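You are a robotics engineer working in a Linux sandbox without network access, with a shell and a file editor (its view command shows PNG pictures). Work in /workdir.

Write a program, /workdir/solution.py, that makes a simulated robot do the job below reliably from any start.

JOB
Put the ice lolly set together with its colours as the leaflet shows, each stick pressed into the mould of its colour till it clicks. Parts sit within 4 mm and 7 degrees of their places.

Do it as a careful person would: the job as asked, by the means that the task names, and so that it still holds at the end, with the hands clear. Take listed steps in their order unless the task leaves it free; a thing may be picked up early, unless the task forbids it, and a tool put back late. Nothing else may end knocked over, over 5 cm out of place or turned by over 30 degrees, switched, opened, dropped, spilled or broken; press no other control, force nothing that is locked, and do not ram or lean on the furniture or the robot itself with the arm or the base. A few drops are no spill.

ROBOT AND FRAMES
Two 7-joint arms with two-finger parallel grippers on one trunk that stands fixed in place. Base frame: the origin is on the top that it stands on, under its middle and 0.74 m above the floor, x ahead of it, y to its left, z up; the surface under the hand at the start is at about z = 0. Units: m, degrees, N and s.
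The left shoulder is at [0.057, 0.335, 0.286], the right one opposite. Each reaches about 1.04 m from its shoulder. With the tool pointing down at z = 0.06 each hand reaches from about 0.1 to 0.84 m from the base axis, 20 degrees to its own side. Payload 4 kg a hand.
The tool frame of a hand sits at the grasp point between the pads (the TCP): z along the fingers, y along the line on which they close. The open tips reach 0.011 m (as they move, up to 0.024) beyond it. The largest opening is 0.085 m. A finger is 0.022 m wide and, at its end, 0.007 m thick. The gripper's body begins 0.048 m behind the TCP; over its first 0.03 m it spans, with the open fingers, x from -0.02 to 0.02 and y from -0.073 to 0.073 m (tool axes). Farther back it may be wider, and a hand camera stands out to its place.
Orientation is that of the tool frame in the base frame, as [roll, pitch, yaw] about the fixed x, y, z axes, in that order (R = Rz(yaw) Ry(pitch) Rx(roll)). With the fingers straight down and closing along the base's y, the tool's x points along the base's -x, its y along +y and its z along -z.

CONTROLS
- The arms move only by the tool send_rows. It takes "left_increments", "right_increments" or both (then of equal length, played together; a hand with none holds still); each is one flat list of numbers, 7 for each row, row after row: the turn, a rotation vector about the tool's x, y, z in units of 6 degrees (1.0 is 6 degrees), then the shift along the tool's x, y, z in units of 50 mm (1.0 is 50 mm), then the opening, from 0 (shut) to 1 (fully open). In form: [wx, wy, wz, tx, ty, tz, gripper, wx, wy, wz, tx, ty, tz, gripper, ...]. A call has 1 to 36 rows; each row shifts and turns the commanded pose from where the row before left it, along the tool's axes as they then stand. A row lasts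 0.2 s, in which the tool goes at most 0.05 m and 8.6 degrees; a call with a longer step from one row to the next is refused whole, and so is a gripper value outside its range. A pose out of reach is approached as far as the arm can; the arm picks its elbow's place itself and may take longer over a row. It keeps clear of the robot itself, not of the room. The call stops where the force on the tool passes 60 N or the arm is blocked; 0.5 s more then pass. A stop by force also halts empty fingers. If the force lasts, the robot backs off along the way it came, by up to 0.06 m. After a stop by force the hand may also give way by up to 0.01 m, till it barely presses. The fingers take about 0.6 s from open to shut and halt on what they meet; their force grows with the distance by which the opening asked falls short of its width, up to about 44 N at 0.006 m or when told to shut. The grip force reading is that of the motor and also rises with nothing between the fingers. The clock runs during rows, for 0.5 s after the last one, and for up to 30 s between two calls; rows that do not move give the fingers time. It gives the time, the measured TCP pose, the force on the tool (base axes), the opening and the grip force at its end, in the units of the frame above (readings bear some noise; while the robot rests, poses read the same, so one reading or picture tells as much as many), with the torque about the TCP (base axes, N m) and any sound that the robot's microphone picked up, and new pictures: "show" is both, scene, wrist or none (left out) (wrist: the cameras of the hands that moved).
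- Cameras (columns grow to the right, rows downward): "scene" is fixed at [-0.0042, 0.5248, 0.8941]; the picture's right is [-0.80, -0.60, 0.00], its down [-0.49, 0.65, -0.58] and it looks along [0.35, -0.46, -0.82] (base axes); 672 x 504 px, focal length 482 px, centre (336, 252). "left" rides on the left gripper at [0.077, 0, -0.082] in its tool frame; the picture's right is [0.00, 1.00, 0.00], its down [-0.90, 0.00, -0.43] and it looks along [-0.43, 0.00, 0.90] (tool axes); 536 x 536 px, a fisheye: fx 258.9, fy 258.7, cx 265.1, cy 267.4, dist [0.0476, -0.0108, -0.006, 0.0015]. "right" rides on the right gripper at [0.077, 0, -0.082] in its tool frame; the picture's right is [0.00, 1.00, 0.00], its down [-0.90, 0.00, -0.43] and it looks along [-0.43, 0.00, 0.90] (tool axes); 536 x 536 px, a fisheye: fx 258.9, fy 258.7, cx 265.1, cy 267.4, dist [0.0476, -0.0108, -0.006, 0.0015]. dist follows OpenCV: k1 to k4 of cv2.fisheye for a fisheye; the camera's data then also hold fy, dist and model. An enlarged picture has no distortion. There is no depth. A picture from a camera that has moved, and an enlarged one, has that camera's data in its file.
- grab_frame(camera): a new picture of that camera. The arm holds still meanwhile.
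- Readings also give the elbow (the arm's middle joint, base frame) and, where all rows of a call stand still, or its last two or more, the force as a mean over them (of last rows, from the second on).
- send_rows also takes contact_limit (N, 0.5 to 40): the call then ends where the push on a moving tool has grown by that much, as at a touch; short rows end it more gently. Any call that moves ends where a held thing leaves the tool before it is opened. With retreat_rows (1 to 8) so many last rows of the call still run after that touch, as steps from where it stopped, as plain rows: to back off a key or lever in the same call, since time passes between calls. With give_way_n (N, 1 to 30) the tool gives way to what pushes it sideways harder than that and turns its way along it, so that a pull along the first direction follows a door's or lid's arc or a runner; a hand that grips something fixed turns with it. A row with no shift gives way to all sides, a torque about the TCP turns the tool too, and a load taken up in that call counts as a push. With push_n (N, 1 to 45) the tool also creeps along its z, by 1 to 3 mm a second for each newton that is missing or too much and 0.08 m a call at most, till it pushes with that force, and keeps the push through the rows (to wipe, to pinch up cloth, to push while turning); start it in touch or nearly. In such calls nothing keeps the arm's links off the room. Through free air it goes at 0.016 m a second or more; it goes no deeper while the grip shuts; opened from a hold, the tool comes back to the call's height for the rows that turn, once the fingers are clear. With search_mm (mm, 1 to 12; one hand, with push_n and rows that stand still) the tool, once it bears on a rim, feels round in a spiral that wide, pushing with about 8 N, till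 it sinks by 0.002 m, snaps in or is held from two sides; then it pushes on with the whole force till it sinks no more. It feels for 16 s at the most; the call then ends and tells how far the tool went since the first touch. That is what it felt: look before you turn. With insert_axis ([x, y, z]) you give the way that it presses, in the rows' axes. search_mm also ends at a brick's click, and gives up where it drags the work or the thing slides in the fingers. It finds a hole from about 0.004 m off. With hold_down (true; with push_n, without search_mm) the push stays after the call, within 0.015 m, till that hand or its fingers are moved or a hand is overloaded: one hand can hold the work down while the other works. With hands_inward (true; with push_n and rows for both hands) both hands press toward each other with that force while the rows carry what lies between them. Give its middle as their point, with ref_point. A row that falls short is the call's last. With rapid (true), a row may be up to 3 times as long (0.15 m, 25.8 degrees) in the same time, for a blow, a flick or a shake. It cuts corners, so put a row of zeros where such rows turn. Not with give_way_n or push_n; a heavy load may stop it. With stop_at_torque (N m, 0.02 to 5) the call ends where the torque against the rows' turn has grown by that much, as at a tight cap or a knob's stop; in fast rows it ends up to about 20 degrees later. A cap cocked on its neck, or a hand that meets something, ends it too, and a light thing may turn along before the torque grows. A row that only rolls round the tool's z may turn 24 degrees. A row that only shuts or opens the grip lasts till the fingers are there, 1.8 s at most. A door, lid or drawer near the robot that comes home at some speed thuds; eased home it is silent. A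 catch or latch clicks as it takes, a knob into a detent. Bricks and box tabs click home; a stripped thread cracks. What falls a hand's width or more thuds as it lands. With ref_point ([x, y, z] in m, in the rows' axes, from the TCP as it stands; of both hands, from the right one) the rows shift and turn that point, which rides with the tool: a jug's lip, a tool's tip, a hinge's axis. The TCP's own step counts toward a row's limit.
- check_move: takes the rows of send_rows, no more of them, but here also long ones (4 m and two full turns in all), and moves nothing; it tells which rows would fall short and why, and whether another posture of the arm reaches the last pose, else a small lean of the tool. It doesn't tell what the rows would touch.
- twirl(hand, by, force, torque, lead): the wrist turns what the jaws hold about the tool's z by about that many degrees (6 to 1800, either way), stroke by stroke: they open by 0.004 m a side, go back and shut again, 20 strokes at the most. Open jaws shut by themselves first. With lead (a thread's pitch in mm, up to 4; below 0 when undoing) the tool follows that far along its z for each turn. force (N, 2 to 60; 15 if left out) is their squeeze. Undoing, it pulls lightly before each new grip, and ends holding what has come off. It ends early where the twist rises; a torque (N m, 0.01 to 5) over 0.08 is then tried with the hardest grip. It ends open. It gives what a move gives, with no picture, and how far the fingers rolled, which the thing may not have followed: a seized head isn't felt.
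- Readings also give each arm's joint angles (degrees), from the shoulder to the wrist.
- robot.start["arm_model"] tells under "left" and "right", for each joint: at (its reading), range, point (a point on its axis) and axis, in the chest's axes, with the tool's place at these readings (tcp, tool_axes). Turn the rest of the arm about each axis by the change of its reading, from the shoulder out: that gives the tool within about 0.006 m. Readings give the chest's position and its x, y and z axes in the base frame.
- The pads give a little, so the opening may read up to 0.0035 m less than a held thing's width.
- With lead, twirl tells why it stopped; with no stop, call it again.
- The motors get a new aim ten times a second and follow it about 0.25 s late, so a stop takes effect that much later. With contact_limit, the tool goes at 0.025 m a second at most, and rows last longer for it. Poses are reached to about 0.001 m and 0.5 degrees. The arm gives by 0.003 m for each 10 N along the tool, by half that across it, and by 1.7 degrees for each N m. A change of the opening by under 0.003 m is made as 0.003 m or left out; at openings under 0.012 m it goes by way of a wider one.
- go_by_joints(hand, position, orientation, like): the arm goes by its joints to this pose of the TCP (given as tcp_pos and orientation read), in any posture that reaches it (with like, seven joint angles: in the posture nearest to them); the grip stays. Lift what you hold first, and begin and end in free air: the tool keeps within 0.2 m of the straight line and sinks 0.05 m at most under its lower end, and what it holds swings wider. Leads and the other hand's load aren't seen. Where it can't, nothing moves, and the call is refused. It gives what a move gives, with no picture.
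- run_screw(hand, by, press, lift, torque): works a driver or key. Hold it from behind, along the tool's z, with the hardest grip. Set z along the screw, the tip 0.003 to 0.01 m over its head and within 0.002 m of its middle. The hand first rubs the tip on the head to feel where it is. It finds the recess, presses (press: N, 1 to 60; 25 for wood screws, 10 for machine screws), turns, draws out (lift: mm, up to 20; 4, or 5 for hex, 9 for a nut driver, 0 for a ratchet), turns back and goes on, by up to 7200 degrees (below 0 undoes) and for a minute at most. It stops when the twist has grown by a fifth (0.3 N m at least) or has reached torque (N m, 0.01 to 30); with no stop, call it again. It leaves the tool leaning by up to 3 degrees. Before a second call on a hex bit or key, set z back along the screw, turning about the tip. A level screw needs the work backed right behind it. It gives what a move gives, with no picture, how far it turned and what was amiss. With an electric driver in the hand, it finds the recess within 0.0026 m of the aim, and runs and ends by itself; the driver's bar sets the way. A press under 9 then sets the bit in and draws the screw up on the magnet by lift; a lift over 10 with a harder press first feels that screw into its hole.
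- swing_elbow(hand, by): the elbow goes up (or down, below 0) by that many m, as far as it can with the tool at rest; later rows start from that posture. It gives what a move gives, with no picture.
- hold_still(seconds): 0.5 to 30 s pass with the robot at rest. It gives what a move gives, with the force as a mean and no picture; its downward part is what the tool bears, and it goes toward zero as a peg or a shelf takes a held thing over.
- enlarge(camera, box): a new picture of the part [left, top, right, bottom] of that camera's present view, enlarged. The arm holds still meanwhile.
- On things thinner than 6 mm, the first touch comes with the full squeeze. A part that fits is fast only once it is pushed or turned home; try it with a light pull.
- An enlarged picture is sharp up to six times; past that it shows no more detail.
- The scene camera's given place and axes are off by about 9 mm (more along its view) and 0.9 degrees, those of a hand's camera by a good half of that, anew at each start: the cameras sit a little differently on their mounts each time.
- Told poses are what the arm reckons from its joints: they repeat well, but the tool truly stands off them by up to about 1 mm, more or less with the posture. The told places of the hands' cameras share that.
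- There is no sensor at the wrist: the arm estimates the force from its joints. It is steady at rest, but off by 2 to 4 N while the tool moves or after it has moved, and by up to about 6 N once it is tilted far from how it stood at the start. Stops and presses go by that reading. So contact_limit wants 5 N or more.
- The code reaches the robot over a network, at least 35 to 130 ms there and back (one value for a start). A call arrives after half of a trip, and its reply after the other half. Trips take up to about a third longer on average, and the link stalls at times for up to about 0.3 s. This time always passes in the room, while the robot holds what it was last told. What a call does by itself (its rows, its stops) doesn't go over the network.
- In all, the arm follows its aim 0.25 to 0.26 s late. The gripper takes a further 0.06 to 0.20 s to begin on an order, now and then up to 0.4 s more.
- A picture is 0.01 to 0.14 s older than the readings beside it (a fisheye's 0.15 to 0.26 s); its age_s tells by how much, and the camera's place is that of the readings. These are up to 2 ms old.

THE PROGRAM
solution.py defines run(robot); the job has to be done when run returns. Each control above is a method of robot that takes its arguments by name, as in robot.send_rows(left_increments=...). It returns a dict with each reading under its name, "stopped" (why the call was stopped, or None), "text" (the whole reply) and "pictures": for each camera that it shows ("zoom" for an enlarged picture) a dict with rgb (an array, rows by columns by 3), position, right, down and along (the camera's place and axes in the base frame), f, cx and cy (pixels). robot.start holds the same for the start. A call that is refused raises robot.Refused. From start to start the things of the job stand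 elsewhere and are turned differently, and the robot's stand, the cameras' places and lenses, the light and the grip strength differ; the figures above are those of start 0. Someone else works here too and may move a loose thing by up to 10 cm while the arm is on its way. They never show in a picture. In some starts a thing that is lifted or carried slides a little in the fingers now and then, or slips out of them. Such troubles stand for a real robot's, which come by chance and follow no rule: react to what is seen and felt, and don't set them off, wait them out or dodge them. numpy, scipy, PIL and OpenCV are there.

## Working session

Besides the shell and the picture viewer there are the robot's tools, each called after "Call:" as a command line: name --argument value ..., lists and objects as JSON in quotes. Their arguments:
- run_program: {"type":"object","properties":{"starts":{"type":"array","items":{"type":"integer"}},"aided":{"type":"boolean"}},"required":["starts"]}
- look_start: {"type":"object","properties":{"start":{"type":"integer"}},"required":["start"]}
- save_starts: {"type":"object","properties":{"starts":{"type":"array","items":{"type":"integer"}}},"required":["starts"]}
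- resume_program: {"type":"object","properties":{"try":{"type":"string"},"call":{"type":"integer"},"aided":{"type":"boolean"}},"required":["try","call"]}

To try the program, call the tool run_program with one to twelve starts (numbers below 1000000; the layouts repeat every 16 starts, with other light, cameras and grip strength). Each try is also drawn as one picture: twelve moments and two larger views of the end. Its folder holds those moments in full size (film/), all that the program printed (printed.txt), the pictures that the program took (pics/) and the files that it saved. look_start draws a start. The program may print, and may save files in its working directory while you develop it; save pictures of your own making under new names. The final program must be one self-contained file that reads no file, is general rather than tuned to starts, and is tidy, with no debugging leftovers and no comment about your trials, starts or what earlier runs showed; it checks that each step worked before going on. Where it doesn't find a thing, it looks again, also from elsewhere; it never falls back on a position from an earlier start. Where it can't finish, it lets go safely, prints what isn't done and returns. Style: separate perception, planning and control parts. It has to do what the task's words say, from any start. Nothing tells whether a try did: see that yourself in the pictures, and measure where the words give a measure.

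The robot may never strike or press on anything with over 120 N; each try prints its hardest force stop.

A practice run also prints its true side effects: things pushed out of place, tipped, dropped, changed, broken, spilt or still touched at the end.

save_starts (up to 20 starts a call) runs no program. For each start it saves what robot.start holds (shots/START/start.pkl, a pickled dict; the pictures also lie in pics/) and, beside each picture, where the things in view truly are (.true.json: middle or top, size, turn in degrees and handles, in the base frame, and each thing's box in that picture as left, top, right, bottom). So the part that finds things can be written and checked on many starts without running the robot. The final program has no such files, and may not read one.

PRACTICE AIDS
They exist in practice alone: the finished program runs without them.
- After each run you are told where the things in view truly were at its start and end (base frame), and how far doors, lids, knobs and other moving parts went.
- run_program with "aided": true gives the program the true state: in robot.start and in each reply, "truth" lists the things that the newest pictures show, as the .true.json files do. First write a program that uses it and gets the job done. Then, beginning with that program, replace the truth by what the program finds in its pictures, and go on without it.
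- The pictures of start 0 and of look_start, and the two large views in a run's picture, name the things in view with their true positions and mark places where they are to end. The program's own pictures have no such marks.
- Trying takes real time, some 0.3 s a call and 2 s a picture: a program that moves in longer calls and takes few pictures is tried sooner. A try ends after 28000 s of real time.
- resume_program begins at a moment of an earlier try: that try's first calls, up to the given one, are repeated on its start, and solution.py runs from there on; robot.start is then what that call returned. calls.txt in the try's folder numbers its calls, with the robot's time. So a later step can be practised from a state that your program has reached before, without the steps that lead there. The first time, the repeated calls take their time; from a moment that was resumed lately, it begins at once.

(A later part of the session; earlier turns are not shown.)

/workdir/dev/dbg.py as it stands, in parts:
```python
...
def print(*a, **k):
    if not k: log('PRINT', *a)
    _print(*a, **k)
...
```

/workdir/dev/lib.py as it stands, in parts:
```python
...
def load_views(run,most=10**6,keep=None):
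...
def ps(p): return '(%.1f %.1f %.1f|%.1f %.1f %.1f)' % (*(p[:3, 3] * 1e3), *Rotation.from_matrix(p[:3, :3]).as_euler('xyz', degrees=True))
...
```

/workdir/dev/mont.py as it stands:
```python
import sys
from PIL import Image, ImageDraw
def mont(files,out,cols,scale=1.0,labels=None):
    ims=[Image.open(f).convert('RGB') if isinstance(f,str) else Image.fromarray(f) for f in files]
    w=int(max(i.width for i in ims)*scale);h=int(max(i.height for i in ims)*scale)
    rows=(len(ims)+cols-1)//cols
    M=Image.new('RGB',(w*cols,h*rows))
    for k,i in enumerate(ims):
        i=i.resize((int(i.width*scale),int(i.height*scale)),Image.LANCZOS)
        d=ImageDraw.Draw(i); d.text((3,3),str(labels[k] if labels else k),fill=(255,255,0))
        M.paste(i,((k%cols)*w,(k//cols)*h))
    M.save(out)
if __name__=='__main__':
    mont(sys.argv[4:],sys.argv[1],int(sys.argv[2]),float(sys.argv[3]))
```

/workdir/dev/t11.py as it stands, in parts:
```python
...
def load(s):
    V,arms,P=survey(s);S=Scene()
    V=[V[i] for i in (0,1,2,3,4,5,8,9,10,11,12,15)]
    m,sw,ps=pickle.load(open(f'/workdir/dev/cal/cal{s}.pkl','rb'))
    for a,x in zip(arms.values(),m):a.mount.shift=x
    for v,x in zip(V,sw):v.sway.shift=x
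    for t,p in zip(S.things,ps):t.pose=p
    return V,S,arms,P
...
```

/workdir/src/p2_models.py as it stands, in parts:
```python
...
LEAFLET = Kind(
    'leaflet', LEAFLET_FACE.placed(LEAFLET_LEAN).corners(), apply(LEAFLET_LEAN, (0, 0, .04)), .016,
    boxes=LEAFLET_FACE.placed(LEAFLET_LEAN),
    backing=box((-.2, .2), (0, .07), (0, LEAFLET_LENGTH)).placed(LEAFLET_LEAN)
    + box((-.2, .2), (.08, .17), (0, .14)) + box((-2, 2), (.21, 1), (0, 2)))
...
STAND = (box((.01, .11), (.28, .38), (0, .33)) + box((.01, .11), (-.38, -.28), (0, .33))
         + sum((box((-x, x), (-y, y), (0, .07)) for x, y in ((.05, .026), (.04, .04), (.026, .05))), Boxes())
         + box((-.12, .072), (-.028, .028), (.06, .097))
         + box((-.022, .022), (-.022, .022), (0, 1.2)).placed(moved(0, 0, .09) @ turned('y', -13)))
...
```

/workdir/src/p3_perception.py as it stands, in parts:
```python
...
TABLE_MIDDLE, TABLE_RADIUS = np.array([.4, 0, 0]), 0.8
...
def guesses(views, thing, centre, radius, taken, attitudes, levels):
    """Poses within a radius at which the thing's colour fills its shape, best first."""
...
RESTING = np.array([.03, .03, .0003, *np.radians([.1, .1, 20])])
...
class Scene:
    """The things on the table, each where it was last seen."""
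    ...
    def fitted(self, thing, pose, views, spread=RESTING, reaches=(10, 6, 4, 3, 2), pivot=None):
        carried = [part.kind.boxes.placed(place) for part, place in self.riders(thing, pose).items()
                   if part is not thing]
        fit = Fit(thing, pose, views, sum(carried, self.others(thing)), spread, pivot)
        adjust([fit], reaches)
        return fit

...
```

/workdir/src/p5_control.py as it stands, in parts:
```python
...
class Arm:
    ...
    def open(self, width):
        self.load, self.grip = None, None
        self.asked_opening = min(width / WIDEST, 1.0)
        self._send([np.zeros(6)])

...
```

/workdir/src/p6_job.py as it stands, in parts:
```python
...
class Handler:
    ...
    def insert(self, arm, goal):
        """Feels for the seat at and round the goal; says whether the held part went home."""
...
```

View /tmp/m.png

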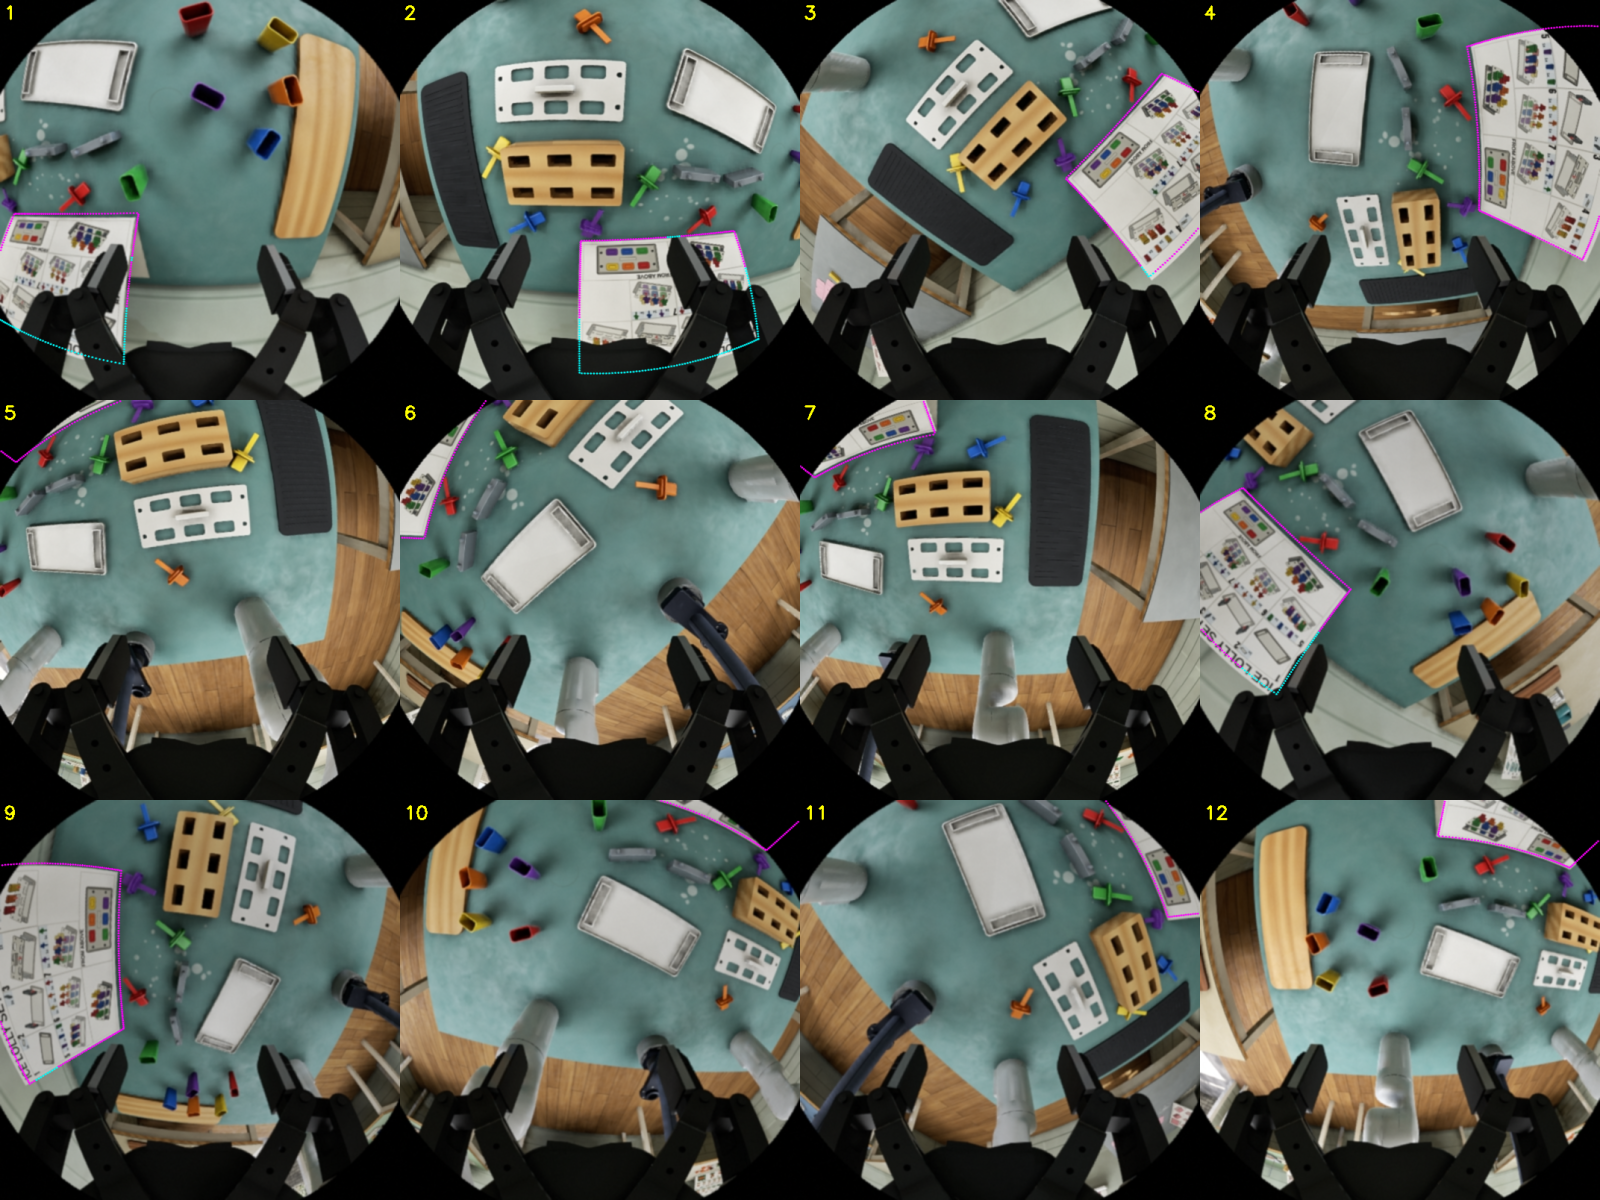

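View /tmp/m2.png

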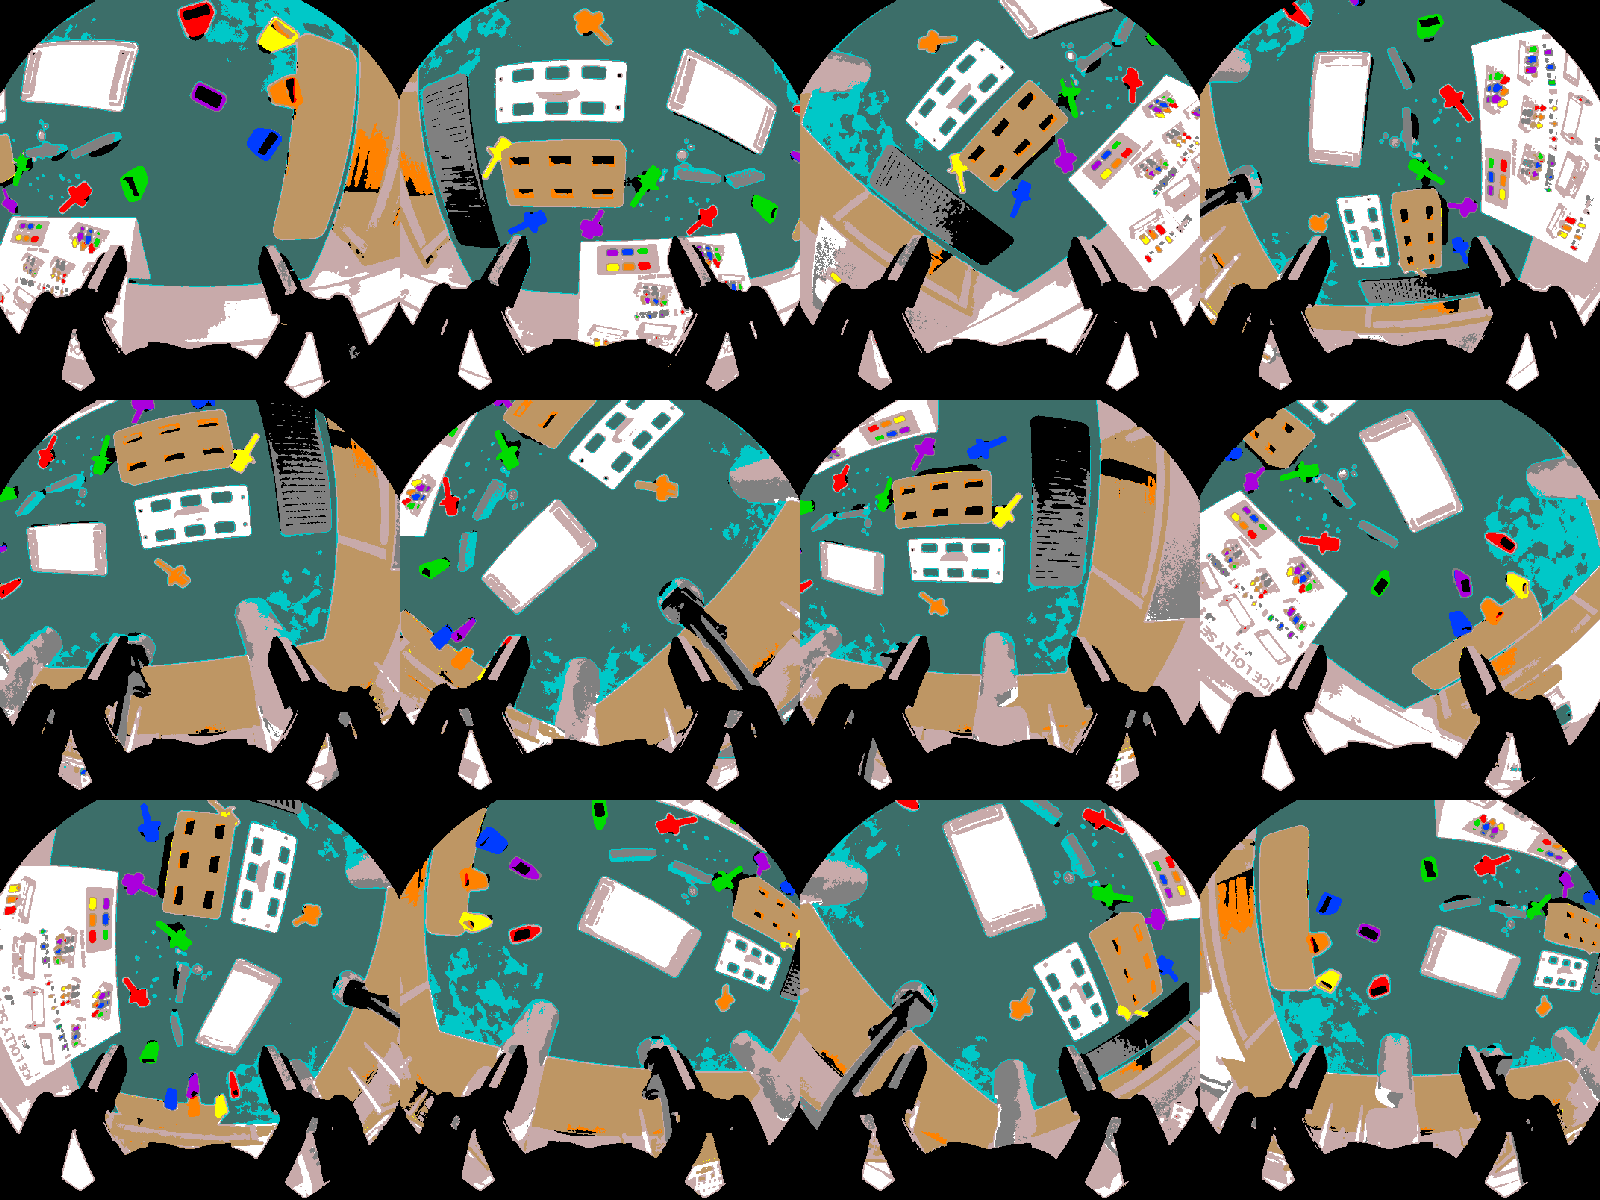

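```bash
cd /workdir; cat > /tmp/a2.py <<'E'
import sys;sys.path.insert(0,'/workdir/dev')
from lib import *
for s in range(16):
    T=pickle.load(open(f'/workdir/dev/cal/cal{s}.pkl','rb'))[2]
    print(s,ps(T[0]))
V=load_views('025_start48',12)[1:13]
for v in V: v.mount.shift=np.zeros(6)
sc=Scene()
t0=time.time()
G=guesses(V,sc.leaflet,TABLE_MIDDLE,TABLE_RADIUS,STAND,LEAFLET.rests,(0.,))
print(time.time()-t0)
for g in G:
    f=sc.fitted(sc.leaflet,g,V,RESTING,(10,20,14,10,6,4,3))
    print(ps(g),'->',ps(f.pose),'%.2f'%f.quality)
T=pickle.load(open(f'/workdir/dev/cal/cal0.pkl','rb'))[2]
f=sc.fitted(sc.leaflet,T[0],V,RESTING,(10,20,14,10,6,4,3));print(ps(f.pose),f.quality,f.firmness)
E
OMP_NUM_THREADS=1 python /tmp/a2.py; grep -h "best leaflet" runs/02[45]*/log.txt | cut -c1-120 | head -60
```

```text
0 (641.8 27.8 1.7|-0.1 0.1 -88.1)
1 (620.2 123.6 2.4|-0.1 -0.0 -86.0)
2 (646.7 -61.8 2.8|0.0 -0.0 -90.1)
3 (644.1 49.3 1.7|-0.3 0.1 -89.3)
4 (354.2 274.0 1.9|-0.5 -0.1 -1.1)
5 (633.0 222.0 1.6|-0.3 -0.0 -90.4)
6 (382.7 287.1 2.4|-0.3 -0.1 3.6)
7 (633.9 183.4 1.9|-0.1 -0.1 -88.9)
8 (645.2 -222.1 2.0|-0.2 0.0 -89.0)
9 (589.4 142.8 1.8|-0.3 -0.1 -91.3)
10 (634.7 195.1 2.2|-0.2 -0.0 -93.1)
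11 (586.9 0.1 2.0|-0.3 -0.0 -87.7)
12 (397.5 301.7 1.8|-0.5 -0.1 -0.4)
13 (620.5 70.1 2.2|-0.2 -0.0 -89.9)
14 (626.0 82.3 1.8|-0.2 0.0 -86.2)
15 (620.7 70.8 2.2|-0.2 0.1 -89.9)
1.035536289215088
(268.3 65.2 1.0|0.0 0.0 -93.4) -> (265.6 51.5 0.9|0.1 -0.0 -93.3) 0.12
(621.1 -21.5 1.0|0.0 0.0 -73.6) -> (645.0 24.1 1.4|0.0 0.1 -86.5) 0.38
(739.7 48.7 1.0|0.0 0.0 92.2) -> (741.6 28.8 1.0|-0.1 -0.0 89.3) 0.30
(650.2 28.7 1.9|-0.1 0.1 -88.0) 0.4682357545676113 0.3589723745389829
   67    best leaflet v12 q0.51 f0.45 n933 (649.4 -61.5 3.9|-0.0 0.4 -89.3) shift [-19.6 -37.    0.1   0.1   0.   10.1  
 1490    best leaflet v251 q0.35 f0.38 n217 (843.3 56.7 0.9|-0.0 0.0 -9.7) shift [ -5.5 -18.1   0.    0.    0.   -9.6  -
 1499    best leaflet v253 q0.65 f0.45 n447 (860.2 -110.8 -1.2|0.0 0.0 -90.1) shift [ 20.5  36.7  -0.2  -0.   -0.  -10. 
 1511    best leaflet v255 q0.29 f0.19 n786 (928.6 99.9 0.7|0.0 -0.1 0.7) shift [-16.8  -0.1  -0.1   0.   -0.   10.    0
 1526    best leaflet v257 q0.53 f0.21 n1132 (860.4 -111.3 -0.5|-0.0 -0.1 -90.0) shift [ 20.4  36.7  -0.2   0.   -0.  -1
 1545    best leaflet v259 q0.45 f0.16 n1507 (868.6 -110.6 -4.7|0.3 0.1 -90.2) shift [  0.5  35.1  -0.4   0.   -0.  -10.
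 1568    best leaflet v261 q0.44 f0.16 n1668 (868.4 -110.5 -4.0|0.2 0.1 -90.2) shift [ 20.5 -10.5  -0.6   0.   -0.   10.
 1593    best leaflet v263 q0.51 f0.61 n450 (674.1 424.6 0.3|0.3 0.2 -89.8) shift [ 17.6  40.7   0.    0.    0.  -11.   
 1614    best leaflet v265 q0.71 f0.69 n772 (670.2 428.0 4.0|-0.2 0.0 -90.4) shift [-0.3  0.6  1.3  0.   0.  -0.1  0.7] 
   69    best leaflet v12 q0.72 f0.74 n1346 (382.0 290.6 0.8|-0.1 -0.1 3.8) shift [-3.3  6.4 -0.2 -0.1 -0.1  0.5  0.6] 1
   61    best leaflet v12 q0.66 f0.61 n729 (641.5 183.2 2.0|0.1 -0.4 -89.5) shift [-0.4  0.3  0.6 -0.2 -0.1 -0.2 -0.9] 1
   64    best leaflet v12 q0.62 f0.53 n1161 (595.1 143.6 2.7|-0.4 -0.2 -90.9) shift [  0.7  36.7   0.    0.    0.  -10. 
   68    best leaflet v12 q0.67 f0.57 n1281 (394.7 305.8 -0.8|1.3 0.3 0.0) shift [-36.6   0.6  -0.1   0.    0.  -10.1   
   65    best leaflet v12 q0.37 f0.31 n1088 (616.1 69.0 0.7|0.2 0.1 -90.1) shift [-19.9  43.6  -0.1   0.   -0.   10.    
   68    best leaflet v12 q0.54 f0.51 n1036 (626.9 85.5 0.4|-0.1 0.0 -85.6) shift [ 23.9 -41.6  -0.2  -0.    0.  -10.   
   68    best leaflet v12 q0.57 f0.54 n1093 (626.4 64.6 0.3|-0.1 0.1 -89.9) shift [ 0.2  0.1 -0.3  0.1  0.1  0.   0.2] 9
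   67    best leaflet v12 q0.41 f0.38 n530 (850.8 98.1 1.1|-0.1 -0.2 55.9) shift [ 0.2 10.6 -0.  -0.  -0.  -1.4 -0.1] 9.
   67    best leaflet v12 q0.41 f0.33 n722 (775.8 18.1 1.2|-0.1 -0.0 82.3) shift [-1.3  7.9 -0.  -0.   0.   4.8 -0.2] 11
   67    best leaflet v12 q0.41 f0.32 n723 (775.0 18.4 1.0|-0.1 0.1 82.4) shift [-1.5 -7.4 -0.  -0.  -0.   3.1 -0.1] 12.
   67    best leaflet v12 q0.45 f0.27 n401 (880.6 265.3 1.2|0.1 -0.0 94.6) shift [-22.7  17.9   0.   -0.    0.   21.1   
  103    best leaflet v14 q0.32 f0.35 n1056 (724.1 33.7 1.1|0.1 -0.0 80.7) shift [-3.3  1.   0.1 -0.   0.1 -2.   0.2] 14
  124    best leaflet v16 q0.24 f0.21 n1650 (257.8 -296.3 1.4|0.3 0.1 -93.2) shift [ 18.5 -31.3   0.1  -0.   -0.1  10.1 
  153    best leaflet v18 q0.25 f0.23 n982 (909.3 91.8 1.3|0.0 -0.1 169.9) shift [-3.7 -0.7 -0.  -0.   0.1  5.1  0.2] 21
  186    best leaflet v20 q0.13 f0.21 n2442 (464.9 105.1 1.1|-0.2 0.0 173.2) shift [ 13.6 -15.6   0.    0.   -0.   -1.1 
  229    best leaflet v22 q0.14 f0.23 n2290 (279.6 36.5 1.1|0.7 -0.1 -94.8) shift [-8.6 -2.2  0.3 -0.  -0.1  6.7 -0.2] 2
  276    best leaflet v24 q0.14 f0.21 n2469 (463.8 101.9 0.8|-0.2 0.1 173.4) shift [11.2  2.3  0.  -0.  -0.  -1.3 -0. ] 
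  315    best leaflet v26 q0.14 f0.21 n2469 (463.8 101.9 0.8|-0.2 0.1 173.4) shift [11.2  2.3  0.  -0.  -0.  -1.3 -0. ] 
  358    best leaflet v28 q0.14 f0.22 n2340 (466.7 108.3 1.4|-0.1 -0.0 172.1) shift [ 15.  -12.4   0.2  -0.1   0.   -2.2
  394    best leaflet v30 q0.14 f0.22 n2340 (466.7 108.3 1.4|-0.1 -0.0 172.1) shift [ 15.  -12.4   0.2  -0.1   0.   -2.2
  436    best leaflet v32 q0.15 f0.26 n2490 (456.3 77.9 1.1|-0.0 0.1 -170.9) shift [ 6.5 -3.9  0.1 -0.  -0.1  3.2  0.1] 
  482    best leaflet v34 q0.14 f0.22 n2458 (489.6 124.1 0.8|-0.3 0.2 176.0) shift [-1.   0.5 -0.2  0.1 -0.1  1.5  0.1] 
  525    best leaflet v36 q0.24 f0.25 n1729 (737.7 -2.5 1.5|0.2 -0.0 116.9) shift [  3.5 -13.5  -0.   -0.1   0.    1.   
  557    best leaflet v38 q0.15 f0.19 n2312 (269.8 41.5 0.5|0.6 -0.1 -91.9) shift [  0.5 -11.5  -0.1  -0.   -0.3   0.1  
   62    best leaflet v12 q0.57 f0.56 n927 (621.9 119.8 1.0|-0.1 0.1 -85.7) shift [20.   5.   0.   0.   0.  10.   0.7] 1
   65    best leaflet v12 q0.43 f0.40 n781 (780.2 -64.0 1.2|-0.1 -0.1 89.8) shift [  5.6 -35.6   0.    0.    0.  -10.4  
   65    best leaflet v12 q0.94 f0.96 n1007 (649.8 -63.1 1.7|0.0 -0.0 -90.3) shift [13.5 16.9  0.7 -0.  -0.  -3.5  0.9] 
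   68    best leaflet v12 q0.59 f0.55 n1000 (644.5 50.8 -4.3|-0.7 0.2 -88.6) shift [-20.2  36.   -0.2  -0.    0.  -10.  
   68    best leaflet v12 q0.66 f0.74 n1376 (355.2 279.8 6.5|0.0 -0.1 -1.6) shift [-36.2   2.1   0.6  -0.4   0.1  -9.9  
   68    best leaflet v12 q0.66 f0.66 n843 (633.0 229.3 1.1|0.0 0.2 -90.0) shift [12.7 21.2  0.1  0.2 -0.  -3.2  0.7] 1.
   67    best leaflet v12 q0.66 f0.58 n1400 (384.3 289.4 7.3|0.2 -0.1 3.2) shift [36.8  2.3  0.3 -0.   0.1 10.1  1.2] 5.
   63    best leaflet v12 q0.46 f0.40 n804 (632.8 183.7 0.5|0.3 -0.8 -89.5) shift [-19.2 -36.8   0.3  -0.   -0.   10.   
   78    best leaflet v12 q0.47 f0.41 n800 (639.7 -214.2 3.9|-0.0 0.4 -90.6) shift [  0.  -75.9  -0.   -0.    0.    9.7 
   63    best leaflet v12 q0.65 f0.64 n1175 (589.8 148.3 0.6|0.1 0.0 -91.3) shift [ 0.2 -0.  -0.2  0.  -0.   0.  -0.1] 1
   70    best leaflet v12 q0.53 f0.50 n892 (632.0 199.2 1.2|-0.2 -0.6 -93.2) shift [-17.8  37.7  -0.   -0.1   0.  -10.  
   70    best leaflet v12 q0.47 f0.45 n1334 (585.9 2.4 4.2|-0.2 -1.0 -87.9) shift [ -1.8  36.6  -0.   -0.    0.  -10.1  
```

```bash
cd /workdir; cat src/p4b_plan.py
```

```text
# A tool pose with the posture that reaches it.
Stop = namedtuple('Stop', 'pose joints')
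# A way to hold a part: the tool's pose in the part's frame, the part's width between the pads,
# the opening with which the fingers come, and how much less it is liked.
Grip = namedtuple('Grip', 'pose width opening penalty')
# A hand at a part: `pose` is the part's, `stop` is where the hand waits before it goes in.
Visit = namedtuple('Visit', 'cost hand grip pose stop')
# A hand-over: the giver's stop, and the taker's visit to the part that is held there.
Handover = namedtuple('Handover', 'cost stop taking')
# How a part gets to a goal: `picking` and `handover` are None where they are not needed.
Transfer = namedtuple('Transfer', 'cost picking handover placing')
# How shut fingers draw a part along: from a stop down to the tool pose that touches it, then by a way.
Drag = namedtuple('Drag', 'cost hand stop touch way')

OTHER = {'left': 'right', 'right': 'left'}
SIDE = {'left': 1, 'right': -1}
BACK_OFF, PICK_LIFT, PLACE_LIFT, DRAG_LENGTH = 0.07, 0.08, 0.12, 0.06
RELEASE_SLACK, HANDOVER_SLACK = 0.008, 0.016
LINK_RADIUS = 0.052
# By how many degrees each joint strays from its straight way in the search for a way round.
STRAYING = (25, 20, 10, 20, 20, 20, 20)
SHARED_REACH = np.array([.38, 0, 0])


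def pointing_down(position, yaw, lean=0.0):
    return moved(*position) @ turned('z', yaw) @ turned('y', -lean) @ POINTING_DOWN


def sweeping(width, opening):
    """The room that the hand takes while its fingers move between a width and an opening."""
    return gripper(opening).placed(moved(z=finger_reach(width) - finger_reach(opening)))


def backing_off(grip):
    """The tool's poses in the part's frame as it leaves a grip."""
    return np.array([grip.pose @ moved(z=-back) for back in (0, BACK_OFF / 2, BACK_OFF)])


@functools.cache
def grips_of(kind):
    """All the ways to hold a part that leave the hand clear of it."""
    grips = []
    for pinch in kind.pinches:
        across = Z_AXIS if pinch.axis[2] == 0 else X_AXIS
        centred = framed(pinch.point, across, pinch.axis)
        for depth, slack, skew in itertools.product(pinch.depths, (.022, .011), pinch.skews):
            poses = np.array([centred @ turned('y', angle) @ turned('z', flip) @ turned('x', skew)
                              @ moved(z=depth - finger_reach(pinch.width))
                              for angle in range(0, 360, 15) for flip in (0, 180)])
            clear = gripper(pinch.width + .005 + abs(skew) * .0004).clearance(poses, kind.solid) > .001
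            penalty = pinch.penalty + (slack < .02) + (depth < pinch.depths[0]) + abs(skew) / 4
            grips += [Grip(pose, pinch.width, pinch.width + slack, penalty) for pose in poses[clear]]
    return grips


class Planner:
    """Chooses hands, grips, viewpoints and paths among the things as they were last seen."""

    def __init__(self, start, arms, things):
        self.arms, self.things = arms, things
        self.linkages = {hand: Linkage(start, hand) for hand in arms}
        self.parking = {hand: Stop(arm.pose, arm.joints) for hand, arm in arms.items()}
        self.chance = np.random.default_rng(0)

    def arm_boxes(self, hand, stop=None):
        """An arm at a stop, or as it stands."""
        arm, linkage = self.arms[hand], self.linkages[hand]
        tool, joints = stop or (arm.pose, arm.joints)
        elbow = linkage.forward(joints[None])[0][0]
        chain = [linkage.shoulder, elbow, *apply(tool, np.outer([-linkage.HAND, -.21], UP))]
        boxes = gripper(WIDEST if stop else arm.width).placed(tool)
        for first, last in zip(chain, chain[1:]):
            boxes += Boxes(framed((first + last) / 2, last - first, np.array([.1, 1, .01])),
                           [.047, .047, length(last - first) / 2 + .04])
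        return boxes

    def obstacles(self, but=None):
        return STAND + boxes_of(thing for thing in self.things if thing is not but)

    def with_other_parked(self, hand, but=None):
        return self.obstacles(but) + self.arm_boxes(OTHER[hand], self.parking[OTHER[hand]])

    def arm_gaps(self, hand, joints, obstacles):
        """The gap between the obstacles and the arm's links, for each posture."""
        linkage = self.linkages[hand]
        elbows, wrists, tools = linkage.forward(joints)
        flange = tools[:, :3, 3] - .2 * tools[:, :3, 2]
        points = ([linkage.shoulder + share * (elbows - linkage.shoulder) for share in (.45, .65, .85)]
                  + [elbows + share * (wrists - elbows) for share in (0, .25, .5, .75, 1)]
                  + [(wrists + flange) / 2, flange])
        points = np.stack(points, axis=1)
        return np.minimum(obstacles.distances(points).min((1, 2)), points[..., 2].min(1)) - LINK_RADIUS

    def rate(self, hand, strokes, body, obstacles, margin):
        """For strokes of tool poses: their cost, infinite where barred, and their first postures."""
        count, steps = strokes.shape[:2]
        joints, strain = self.linkages[hand].postures(strokes.reshape(-1, 4, 4))
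        joints, strain = joints.reshape(count, steps, -1, 7), strain.reshape(count, steps, -1).max(1)
        strain[np.abs(joints - joints[:, :1])[..., [3, 4, 5, 6]].max((1, 3)) > 50] = np.inf
        strain += np.abs(joints[:, 0] - self.arms[hand].joints).max(-1) / 500
        hand_gaps = np.zeros(count)
        reached = np.flatnonzero(np.isfinite(strain.min(1)))
        tools = strokes[reached].reshape(-1, 4, 4)
        hand_gaps[reached] = np.minimum(body.clearance(tools, obstacles),
                                        2 * body.lowest(tools)).reshape(-1, steps).min(1)
        strain[hand_gaps < margin] = np.inf
        costs, firsts = np.full(count, np.inf), np.zeros((count, 7))
        for swivel in np.argsort(strain, axis=1).T:
            open_ = np.flatnonzero(np.isinf(costs) & np.isfinite(strain[np.arange(count), swivel]))
            if not len(open_):
                break
            postures = joints[open_, :, swivel[open_]]
            gaps = self.arm_gaps(hand, postures.reshape(-1, 7), obstacles).reshape(-1, steps).min(1)
            crowding = 3 * np.exp(-hand_gaps[open_] / .005) + 2 * np.exp(-np.maximum(gaps, 0) / .02)
            costs[open_] = np.where(gaps > .012, strain[open_, swivel[open_]] + crowding, np.inf)
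            firsts[open_] = postures[:, 0]
        return costs, firsts

    def best_stop(self, hand, poses, extra=0.0, obstacles=None):
        """The best of several free-standing tool poses, or None."""
        poses = np.array(poses)
        costs, joints = self.rate(hand, poses[:, None], self.arms[hand].body(),
                                  obstacles or self.with_other_parked(hand), margin=.015)
        best = (costs + extra).argmin()
        return Stop(poses[best], joints[best]) if np.isfinite(costs[best]) else None

    def choose_parking(self, spread):
        """Folds each arm high up before its shoulder, turned outward by as much as there is room."""
        for hand, linkage in self.linkages.items():
            turns = SIDE[hand] * np.linspace(spread, 0, 4)
            poses = [moved(*linkage.shoulder[:2]) @ turned('z', turn) @ pointing_down((.3, 0, .4), 180)
                     for turn in turns]
            self.parking[hand] = (self.best_stop(hand, poses, np.arange(4) * .3, self.obstacles())
                                  or self.parking[hand])

    def viewpoint(self, hand, point, height, shunned=()):
        """A stop from which the hand's camera sees a point from about a height, away from some places."""
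        poses, extra = [], []
        toward = unit((self.linkages[hand].shoulder - point) * [1, 1, 0])
        for yaw, rise, nearer, aside, lean in itertools.product(
                range(0, 360, 45), (0, .07, .14), (-.08, 0, .08, .16, .24), (-.08, 0, .08), (0, .5)):
            eye = point * [1, 1, 0] + (height + rise) * UP + nearer * toward + aside * np.cross(UP, toward)
            pose = twist([*eye, *lean * np.cross(UP, toward)]) @ pointing_down((0, 0, 0), yaw) @ moved(*-CAMERA_PLACE)
            askance = angle_between(point - eye, pose[:3, :3] @ [-.2, 0, 1])
            if askance < 35 and all(length((eye - place)[:2]) > .09 for place in shunned):
                poses.append(pose)
                extra.append(12 * length(eye - point) + askance / 40 + lean)
        return self.best_stop(hand, poses, np.array(extra)) if poses else None

    def raised(self, hand, stop):
        """Stops above another, in much the same posture."""
        linkage = self.linkages[hand]
        toward = unit((linkage.shoulder - stop.pose[:3, 3]) * [1, 1, 0])
        poses = np.array([moved(*(rise * UP + nearer * toward)) @ stop.pose for rise, nearer
                          in itertools.product((0, .06, .12, .2, .28), (0, .09, -.09)) if rise or nearer])
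        joints, strain = linkage.postures(poses)
        change = np.abs(joints - stop.joints).max(-1)
        costs = np.where(change < 100, strain + change / 30, np.inf)
        return [Stop(pose, postures[cost.argmin()])
                for pose, postures, cost in zip(poses, joints, costs) if np.isfinite(cost.min())]

    def route(self, hand, goal):
        """Stops that lead the arm by its joints to a goal, over or round whatever is in the way.

        The quickest chain of stops is taken, and its legs are made dearer if they prove too tight.
        """
        arm, linkage = self.arms[hand], self.linkages[hand]
        body, ends = arm.body(), (Stop(arm.pose, arm.joints), goal)
        obstacles = self.obstacles(arm.load) + self.arm_boxes(OTHER[hand])

        def gaps(joints, tools):
            return np.minimum.reduce([body.clearance(tools, obstacles), body.lowest(tools),
                                      self.arm_gaps(hand, joints, obstacles)])

        end_gaps = [gaps(end.joints[None], end.pose[None])[0] for end in ends]

        def shortfall(first, last):
            shares = np.linspace(0, 1, 4 + int(np.abs(last.joints - first.joints).max() / 3))[:, None]
            joints = first.joints + shares * (last.joints - first.joints)
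            tools = linkage.forward(joints)[2]
            tools[:, :3, 3] += (1 - shares) * (first.pose[:3, 3] - tools[0, :3, 3])
            wanted = np.min([gap - .003 + .15 * length(tools[:, :3, 3] - end.pose[:3, 3])
                             for gap, end in zip(end_gaps, ends)], axis=0, initial=.025)
            return (wanted - gaps(joints, tools)).max(initial=0)

        strays = np.clip(np.linspace(arm.joints, goal.joints, 120) + self.chance.normal(0, STRAYING, (120, 7)),
                         *(linkage.limits + [15, -15]).T)
        tools = linkage.forward(strays)[2]
        clear = (gaps(strays, tools) > .028) & (body.lowest(tools) > .1)
        stops = [*ends, *self.raised(hand, ends[0]), *self.raised(hand, goal)]
        tolls = np.repeat([8, 30], [len(stops), clear.sum()])
        stops += map(Stop, tools[clear], strays[clear])
        postures = np.array([stop.joints for stop in stops])
        costs = np.abs(postures[:, None] - postures).max(-1) + tolls[:, None] + tolls
        shortfalls = {}
        while len(shortfalls) < 400:
            before, legs, here = dijkstra(costs, indices=1, return_predecessors=True)[1], [], 0
            while here != 1:
                legs.append((here, before[here]))
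                here = before[here]
            leg = next((leg for leg in (legs[-1], *legs) if leg not in shortfalls), None)
            if leg is None:
                if max(map(shortfalls.get, legs)) > .012:
                    break
                return [stop for first, last in legs for stop in self.straightened(hand, stops[first], stops[last])]
            shortfalls[leg] = shortfall(stops[leg[0]], stops[leg[1]])
            if shortfalls[leg] > 0:
                costs[[number for number in leg if number > 1]] += 8
                costs[leg[::-1]] += 100 + 1e5 * shortfalls[leg]
        raise Barred(f'there is no clear way for the {hand} arm')

    def straightened(self, hand, first, last):
        """The end of a leg, after as many stops along it as keep each piece fairly straight."""
        joints = np.linspace(first.joints, last.joints, 9)
        tools = self.linkages[hand].forward(joints)[2]
        places = tools[:, :3, 3]
        if (length(places - np.linspace(places[0], places[-1], 9)).max() < .15
                and places[:, 2].min() > places[[0, -1], 2].min() - .035):
            return [last]
        middle = Stop(tools[4], joints[4])
        return self.straightened(hand, first, middle) + self.straightened(hand, middle, last)

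    def way_out(self, part):
        """How a part has to be drawn aside, lest it catch under the leaflet or the rack when it is lifted."""
        overhead = boxes_of(thing for thing in self.things
                            if thing.kind in (LEAFLET, RACK) and thing.top > part.top + .005)
        rises = np.arange(.01, .2, .02)

        def gap(shifts):
            poses = np.array([moved(*shift) for shift in shifts]) @ part.pose
            return part.kind.solid.clearance(poses, overhead, .01).min()

        def merit(way):
            return gap(way + np.outer(rises, UP)) + gap(np.outer((.25, .5, .75), way)) - .05 * length(way)

        if gap(np.outer(rises, UP)) > .002:
            return np.zeros(3)
        return max((turned('z', yaw)[:3, :3] @ (reach, 0, .008)
                    for reach in (.02, .04, .06, .09) for yaw in range(0, 360, 30)), key=merit)

    def visits(self, hand, thing, pose, grips, placing, margin=.002):
        """For each grip, the visit by which the hand picks the part at a pose or places it there."""
        tools = pose @ np.array([grip.pose for grip in grips])
        lean = angle_between(tools[:, :3, 2], -UP)
        lift, steepest, aside = (PLACE_LIFT, 47, 0) if placing else (PICK_LIFT, 62, self.way_out(thing))
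        along = [tools @ moved(z=-back) for back in (BACK_OFF, BACK_OFF / 2, BACK_OFF / 5)]
        above = [moved(*aside + rise * UP) @ tools for rise in (lift, lift / 3)]
        strokes = np.stack((above + along if placing else along + above) + [tools], axis=1)
        obstacles = self.with_other_parked(hand, but=thing)
        sizes = [(grip.width, grip.width + RELEASE_SLACK if placing else grip.opening) for grip in grips]
        visits = [None] * len(grips)
        for size in set(sizes):
            chosen = [n for n, other in enumerate(sizes) if other == size and lean[n] < steepest]
            if chosen:
                rated = self.rate(hand, strokes[chosen], sweeping(*size), obstacles, margin)
                for n, cost, joints in zip(chosen, *rated):
                    if np.isfinite(cost):
                        cost += (lean[n] / (20 if placing else 30)) ** 2 + grips[n].penalty / 2
                        visits[n] = Visit(cost, hand, grips[n], pose, Stop(strokes[n, 0], joints))
        return visits

    def still_works(self, hand, thing, pose, grip, placing):
        """Whether a planned visit can go ahead, now that the part is better seen."""
        return self.visits(hand, thing, pose, [grip], placing, margin=0.0)[0] is not None

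    def stop_beside(self, hand, stop, pose):
        """A stop to the side of another, from which the camera sees past the held rack."""
        return self.best_stop(hand, [moved(*(aside * pose[:3, 1] + rise * UP)) @ stop.pose
                                     for aside in (-.2, .2) for rise in (0, .04)])

    @staticmethod
    def hands_fit(held, taken, margin):
        """Whether one hand can come to its grip on a part, and the other then leave its own."""
        def clears(moving, opening, still):
            return sweeping(moving.width, opening).clearance(
                backing_off(moving), gripper(still.width).placed(still.pose)).min() > margin

        return clears(taken, taken.opening, held) and clears(held, held.width + HANDOVER_SLACK, taken)

    def handover(self, thing, giver, held, taken):
        """Where a hand that holds a part by one grip can offer it for the other's grip, or None."""
        taker, first, second = OTHER[giver], held.pose[:3, 2], taken.pose[:3, 2]
        if not 55 < angle_between(first, second) < 140 or not self.hands_fit(held, taken, .006):
            return None
        way_in, way_out = backing_off(taken)[::-1], backing_off(held)
        taking, giving = sweeping(taken.width, taken.opening), sweeping(held.width, held.width + HANDOVER_SLACK)
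        between = framed((held.pose[:3, 3] + taken.pose[:3, 3]) / 2, first + second, first - second)
        level = framed((0, 0, 0), -UP, -SIDE[giver] * Y_AXIS) @ inverse(between)
        turns = np.array([turned('z', yaw) @ turned('x', tilt) @ level
                          for yaw in (-50, -25, 0, 25, 50) for tilt in (-15, 0, 15)])
        places = np.array([moved(*place) for place in itertools.product(
            (.26, .38, .5), (-.24, -.12, 0, .12, .24), (.13, .17, .22))])
        poses = (places[:, None] @ turns).reshape(-1, 4, 4)
        obstacles = self.obstacles(but=thing)
        load = thing.kind.solid.placed(inverse(held.pose))
        give, give_joints = self.rate(giver, poses[:, None] @ way_out[::2], giving + load, obstacles, .025)
        poses, give, give_joints = (array[np.isfinite(give)] for array in (poses, give, give_joints))
        if not len(poses):
            return None
        take, take_joints = self.rate(taker, poses[:, None] @ way_in[::2], taking, obstacles, .025)
        beneath = obstacles.distances(poses[:, :3, 3] * [1, 1, 0]).min(1)
        costs = give + take + 8 * poses[:, 2, 3] + np.exp(-beneath / .05)
        for best in np.argsort(costs)[:min(10, np.isfinite(costs).sum())]:
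            stop = Stop(poses[best] @ held.pose, give_joints[best])
            if self.arm_gaps(taker, take_joints[best][None], self.arm_boxes(giver, stop))[0] > .04:
                waiting = Stop(poses[best] @ way_in[0], take_joints[best])
                return Handover(costs[best] / 2 + 2, stop, Visit(0.0, taker, taken, poses[best], waiting))
        return None

    def transfer(self, thing, goals, shunned=()):
        """The best way to bring a part to one of the goal poses, or None."""
        holder = next((arm for arm in self.arms.values() if arm.load is thing), None)
        grips = grips_of(thing.kind) + ([holder.grip] if holder else [])
        placings = {hand: [min(filter(None, visits), key=lambda visit: visit.cost, default=None)
                           for visits in zip(*(self.visits(hand, thing, goal, grips, True) for goal in goals))]
                    for hand in self.arms}
        if holder:
            sources = [(0.0, holder.hand, len(grips) - 1, None)]
        else:
            sources = [(visit.cost + 2 * sum(hand == bad.hand and difference(visit.grip.pose, bad.grip.pose)[1] < 20
                                             for bad in shunned), hand, number, visit)
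                       for hand in self.arms
                       for number, visit in enumerate(self.visits(hand, thing, thing.pose, grips, False)) if visit]
        plans = [Transfer(cost + placings[hand][number].cost, picking, None, placings[hand][number])
                 for cost, hand, number, picking in sources if placings[hand][number]]
        best = min(plans, key=lambda plan: plan.cost, default=None)
        pairs = sorted(((source[0] + placing.cost, source, placing) for source in sources
                        for placing in placings[OTHER[source[1]]] if placing), key=lambda pair: pair[0])
        found = 0
        for cost, (_, hand, number, picking), placing in pairs[:1500]:
            if found == 4 or best and best.cost < cost + 3:
                break
            handover = self.handover(thing, hand, grips[number], placing.grip)
            found += handover is not None
            if handover and (best is None or cost + handover.cost < best.cost):
                best = Transfer(cost + handover.cost, picking, handover, placing)
        return best

    def clutter(self, table, but):
        """All that is known to stand on the table, and whatever else was seen there."""
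        points = table.points[~table.bare]
        return self.obstacles(but) + Boxes([moved(*point) for point in points], np.full((len(points), 3), .01))

    @staticmethod
    def free_spots(table):
        return table.points[table.bare & (length(table.points - SHARED_REACH) < .42)][::3]

    def free_places(self, thing, rest, table):
        """Poses in which a part could be laid aside on bare table, best in reach of both hands."""
        spots = self.free_spots(table)
        outline_box = bounding([apply(rest, thing.kind.points)])
        poses = np.array([moved(*spot) @ turned('z', yaw) for spot in spots for yaw in range(0, 360, 45)])
        room = outline_box.clearance(poses, self.clutter(table, thing), .05)
        merit = room - .1 * length(poses[:, :3, 3] - SHARED_REACH) - .03 * length(poses[:, :3, 3] - thing.core)
        places = []
        for best in np.argsort(-merit):
            if room[best] > .015 and all(distance > .08 or angle > 50 for distance, angle in
                                         (difference(poses[best], place) for place in places)):
                places.append(poses[best])
                if len(places) == 14:
                    break
        return [place @ rest @ twin for place in places for twin in (np.eye(4), HALF_TURN)]

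    def drag(self, thing, table):
        """The best way to draw a hemmed-in part into the open, or None."""
        ways = np.array([DRAG_LENGTH * turned('z', yaw)[:3, 0] for yaw in range(0, 360, 20)])
        room = sum(thing.kind.solid.clearance(np.array([moved(*share * way) for way in ways]) @ thing.pose,
                                              self.clutter(table, thing), .04) for share in (.3, .6, 1))
        merit = room - .2 * length(thing.core + ways - SHARED_REACH)
        point = apply(thing.pose, np.array(thing.kind.pinches[0].point))
        touches = np.array([pointing_down(point, yaw, lean) @ moved(z=-finger_reach(0))
                            for yaw in range(0, 360, 30) for lean in (0, -20, 20)])
        drags = []
        for hand, best in itertools.product(self.arms, np.argsort(-merit)[:5]):
            path = [moved(z=PICK_LIFT), moved(z=PICK_LIFT / 3), *(moved(*share * ways[best]) for share in (0, .5, 1))]
            strokes = np.array(path) @ touches[:, None]
            costs, joints = self.rate(hand, strokes, gripper(0), self.with_other_parked(hand, but=thing), .003)
            costs += angle_between(touches[:, :3, 2], -UP) / 20 - 100 * merit[best]
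            drags += [Drag(costs[n], hand, Stop(strokes[n, 0], joints[n]), touches[n], ways[best])
                      for n in np.flatnonzero(np.isfinite(costs))]
        return min(drags, key=lambda drag: drag.cost, default=None)

    def shedding_stop(self, hand, table):
        """A stop over bare table from which the held part, lowered, has least far to tip."""
        arm, poses, extra = self.arms[hand], [], []
        body, core = arm.body(), apply(inverse(arm.grip.pose), arm.load.kind.core)
        spots = self.free_spots(table)
        room = np.minimum(self.clutter(table, arm.load).distances(spots + .02 * UP).min(1), .12)
        merit = room - .1 * length(spots - SHARED_REACH)
        for yaw, lean in itertools.product(range(0, 360, 45), (0, -30, 30, -55, 55)):
            pose = pointing_down((0, 0, 0), yaw, lean)
            pose = moved(*-apply(pose, core)[:2], -body.lowest(pose[None])[0]) @ pose
            steady = arm.load.kind.at_rest(pose @ inverse(arm.grip.pose)) is not None
            for best in np.argsort(-merit)[:36:3]:
                poses.append(moved(*spots[best]) @ pose)
                extra.append((0 if steady else 60 * apply(pose, core)[2]) + abs(lean) / 60 - 40 * merit[best])
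        strokes = np.array([moved(z=rise) for rise in (.1, .05, .01)]) @ np.array(poses)[:, None]
        costs, joints = self.rate(hand, strokes, body, self.with_other_parked(hand, but=arm.load), .008)
        best = (costs + extra).argmin()
        if np.isinf(costs[best]):
            raise Trouble(f'there is no room to set the {arm.load.name} down')
        return Stop(strokes[best, 0], joints[best])
```

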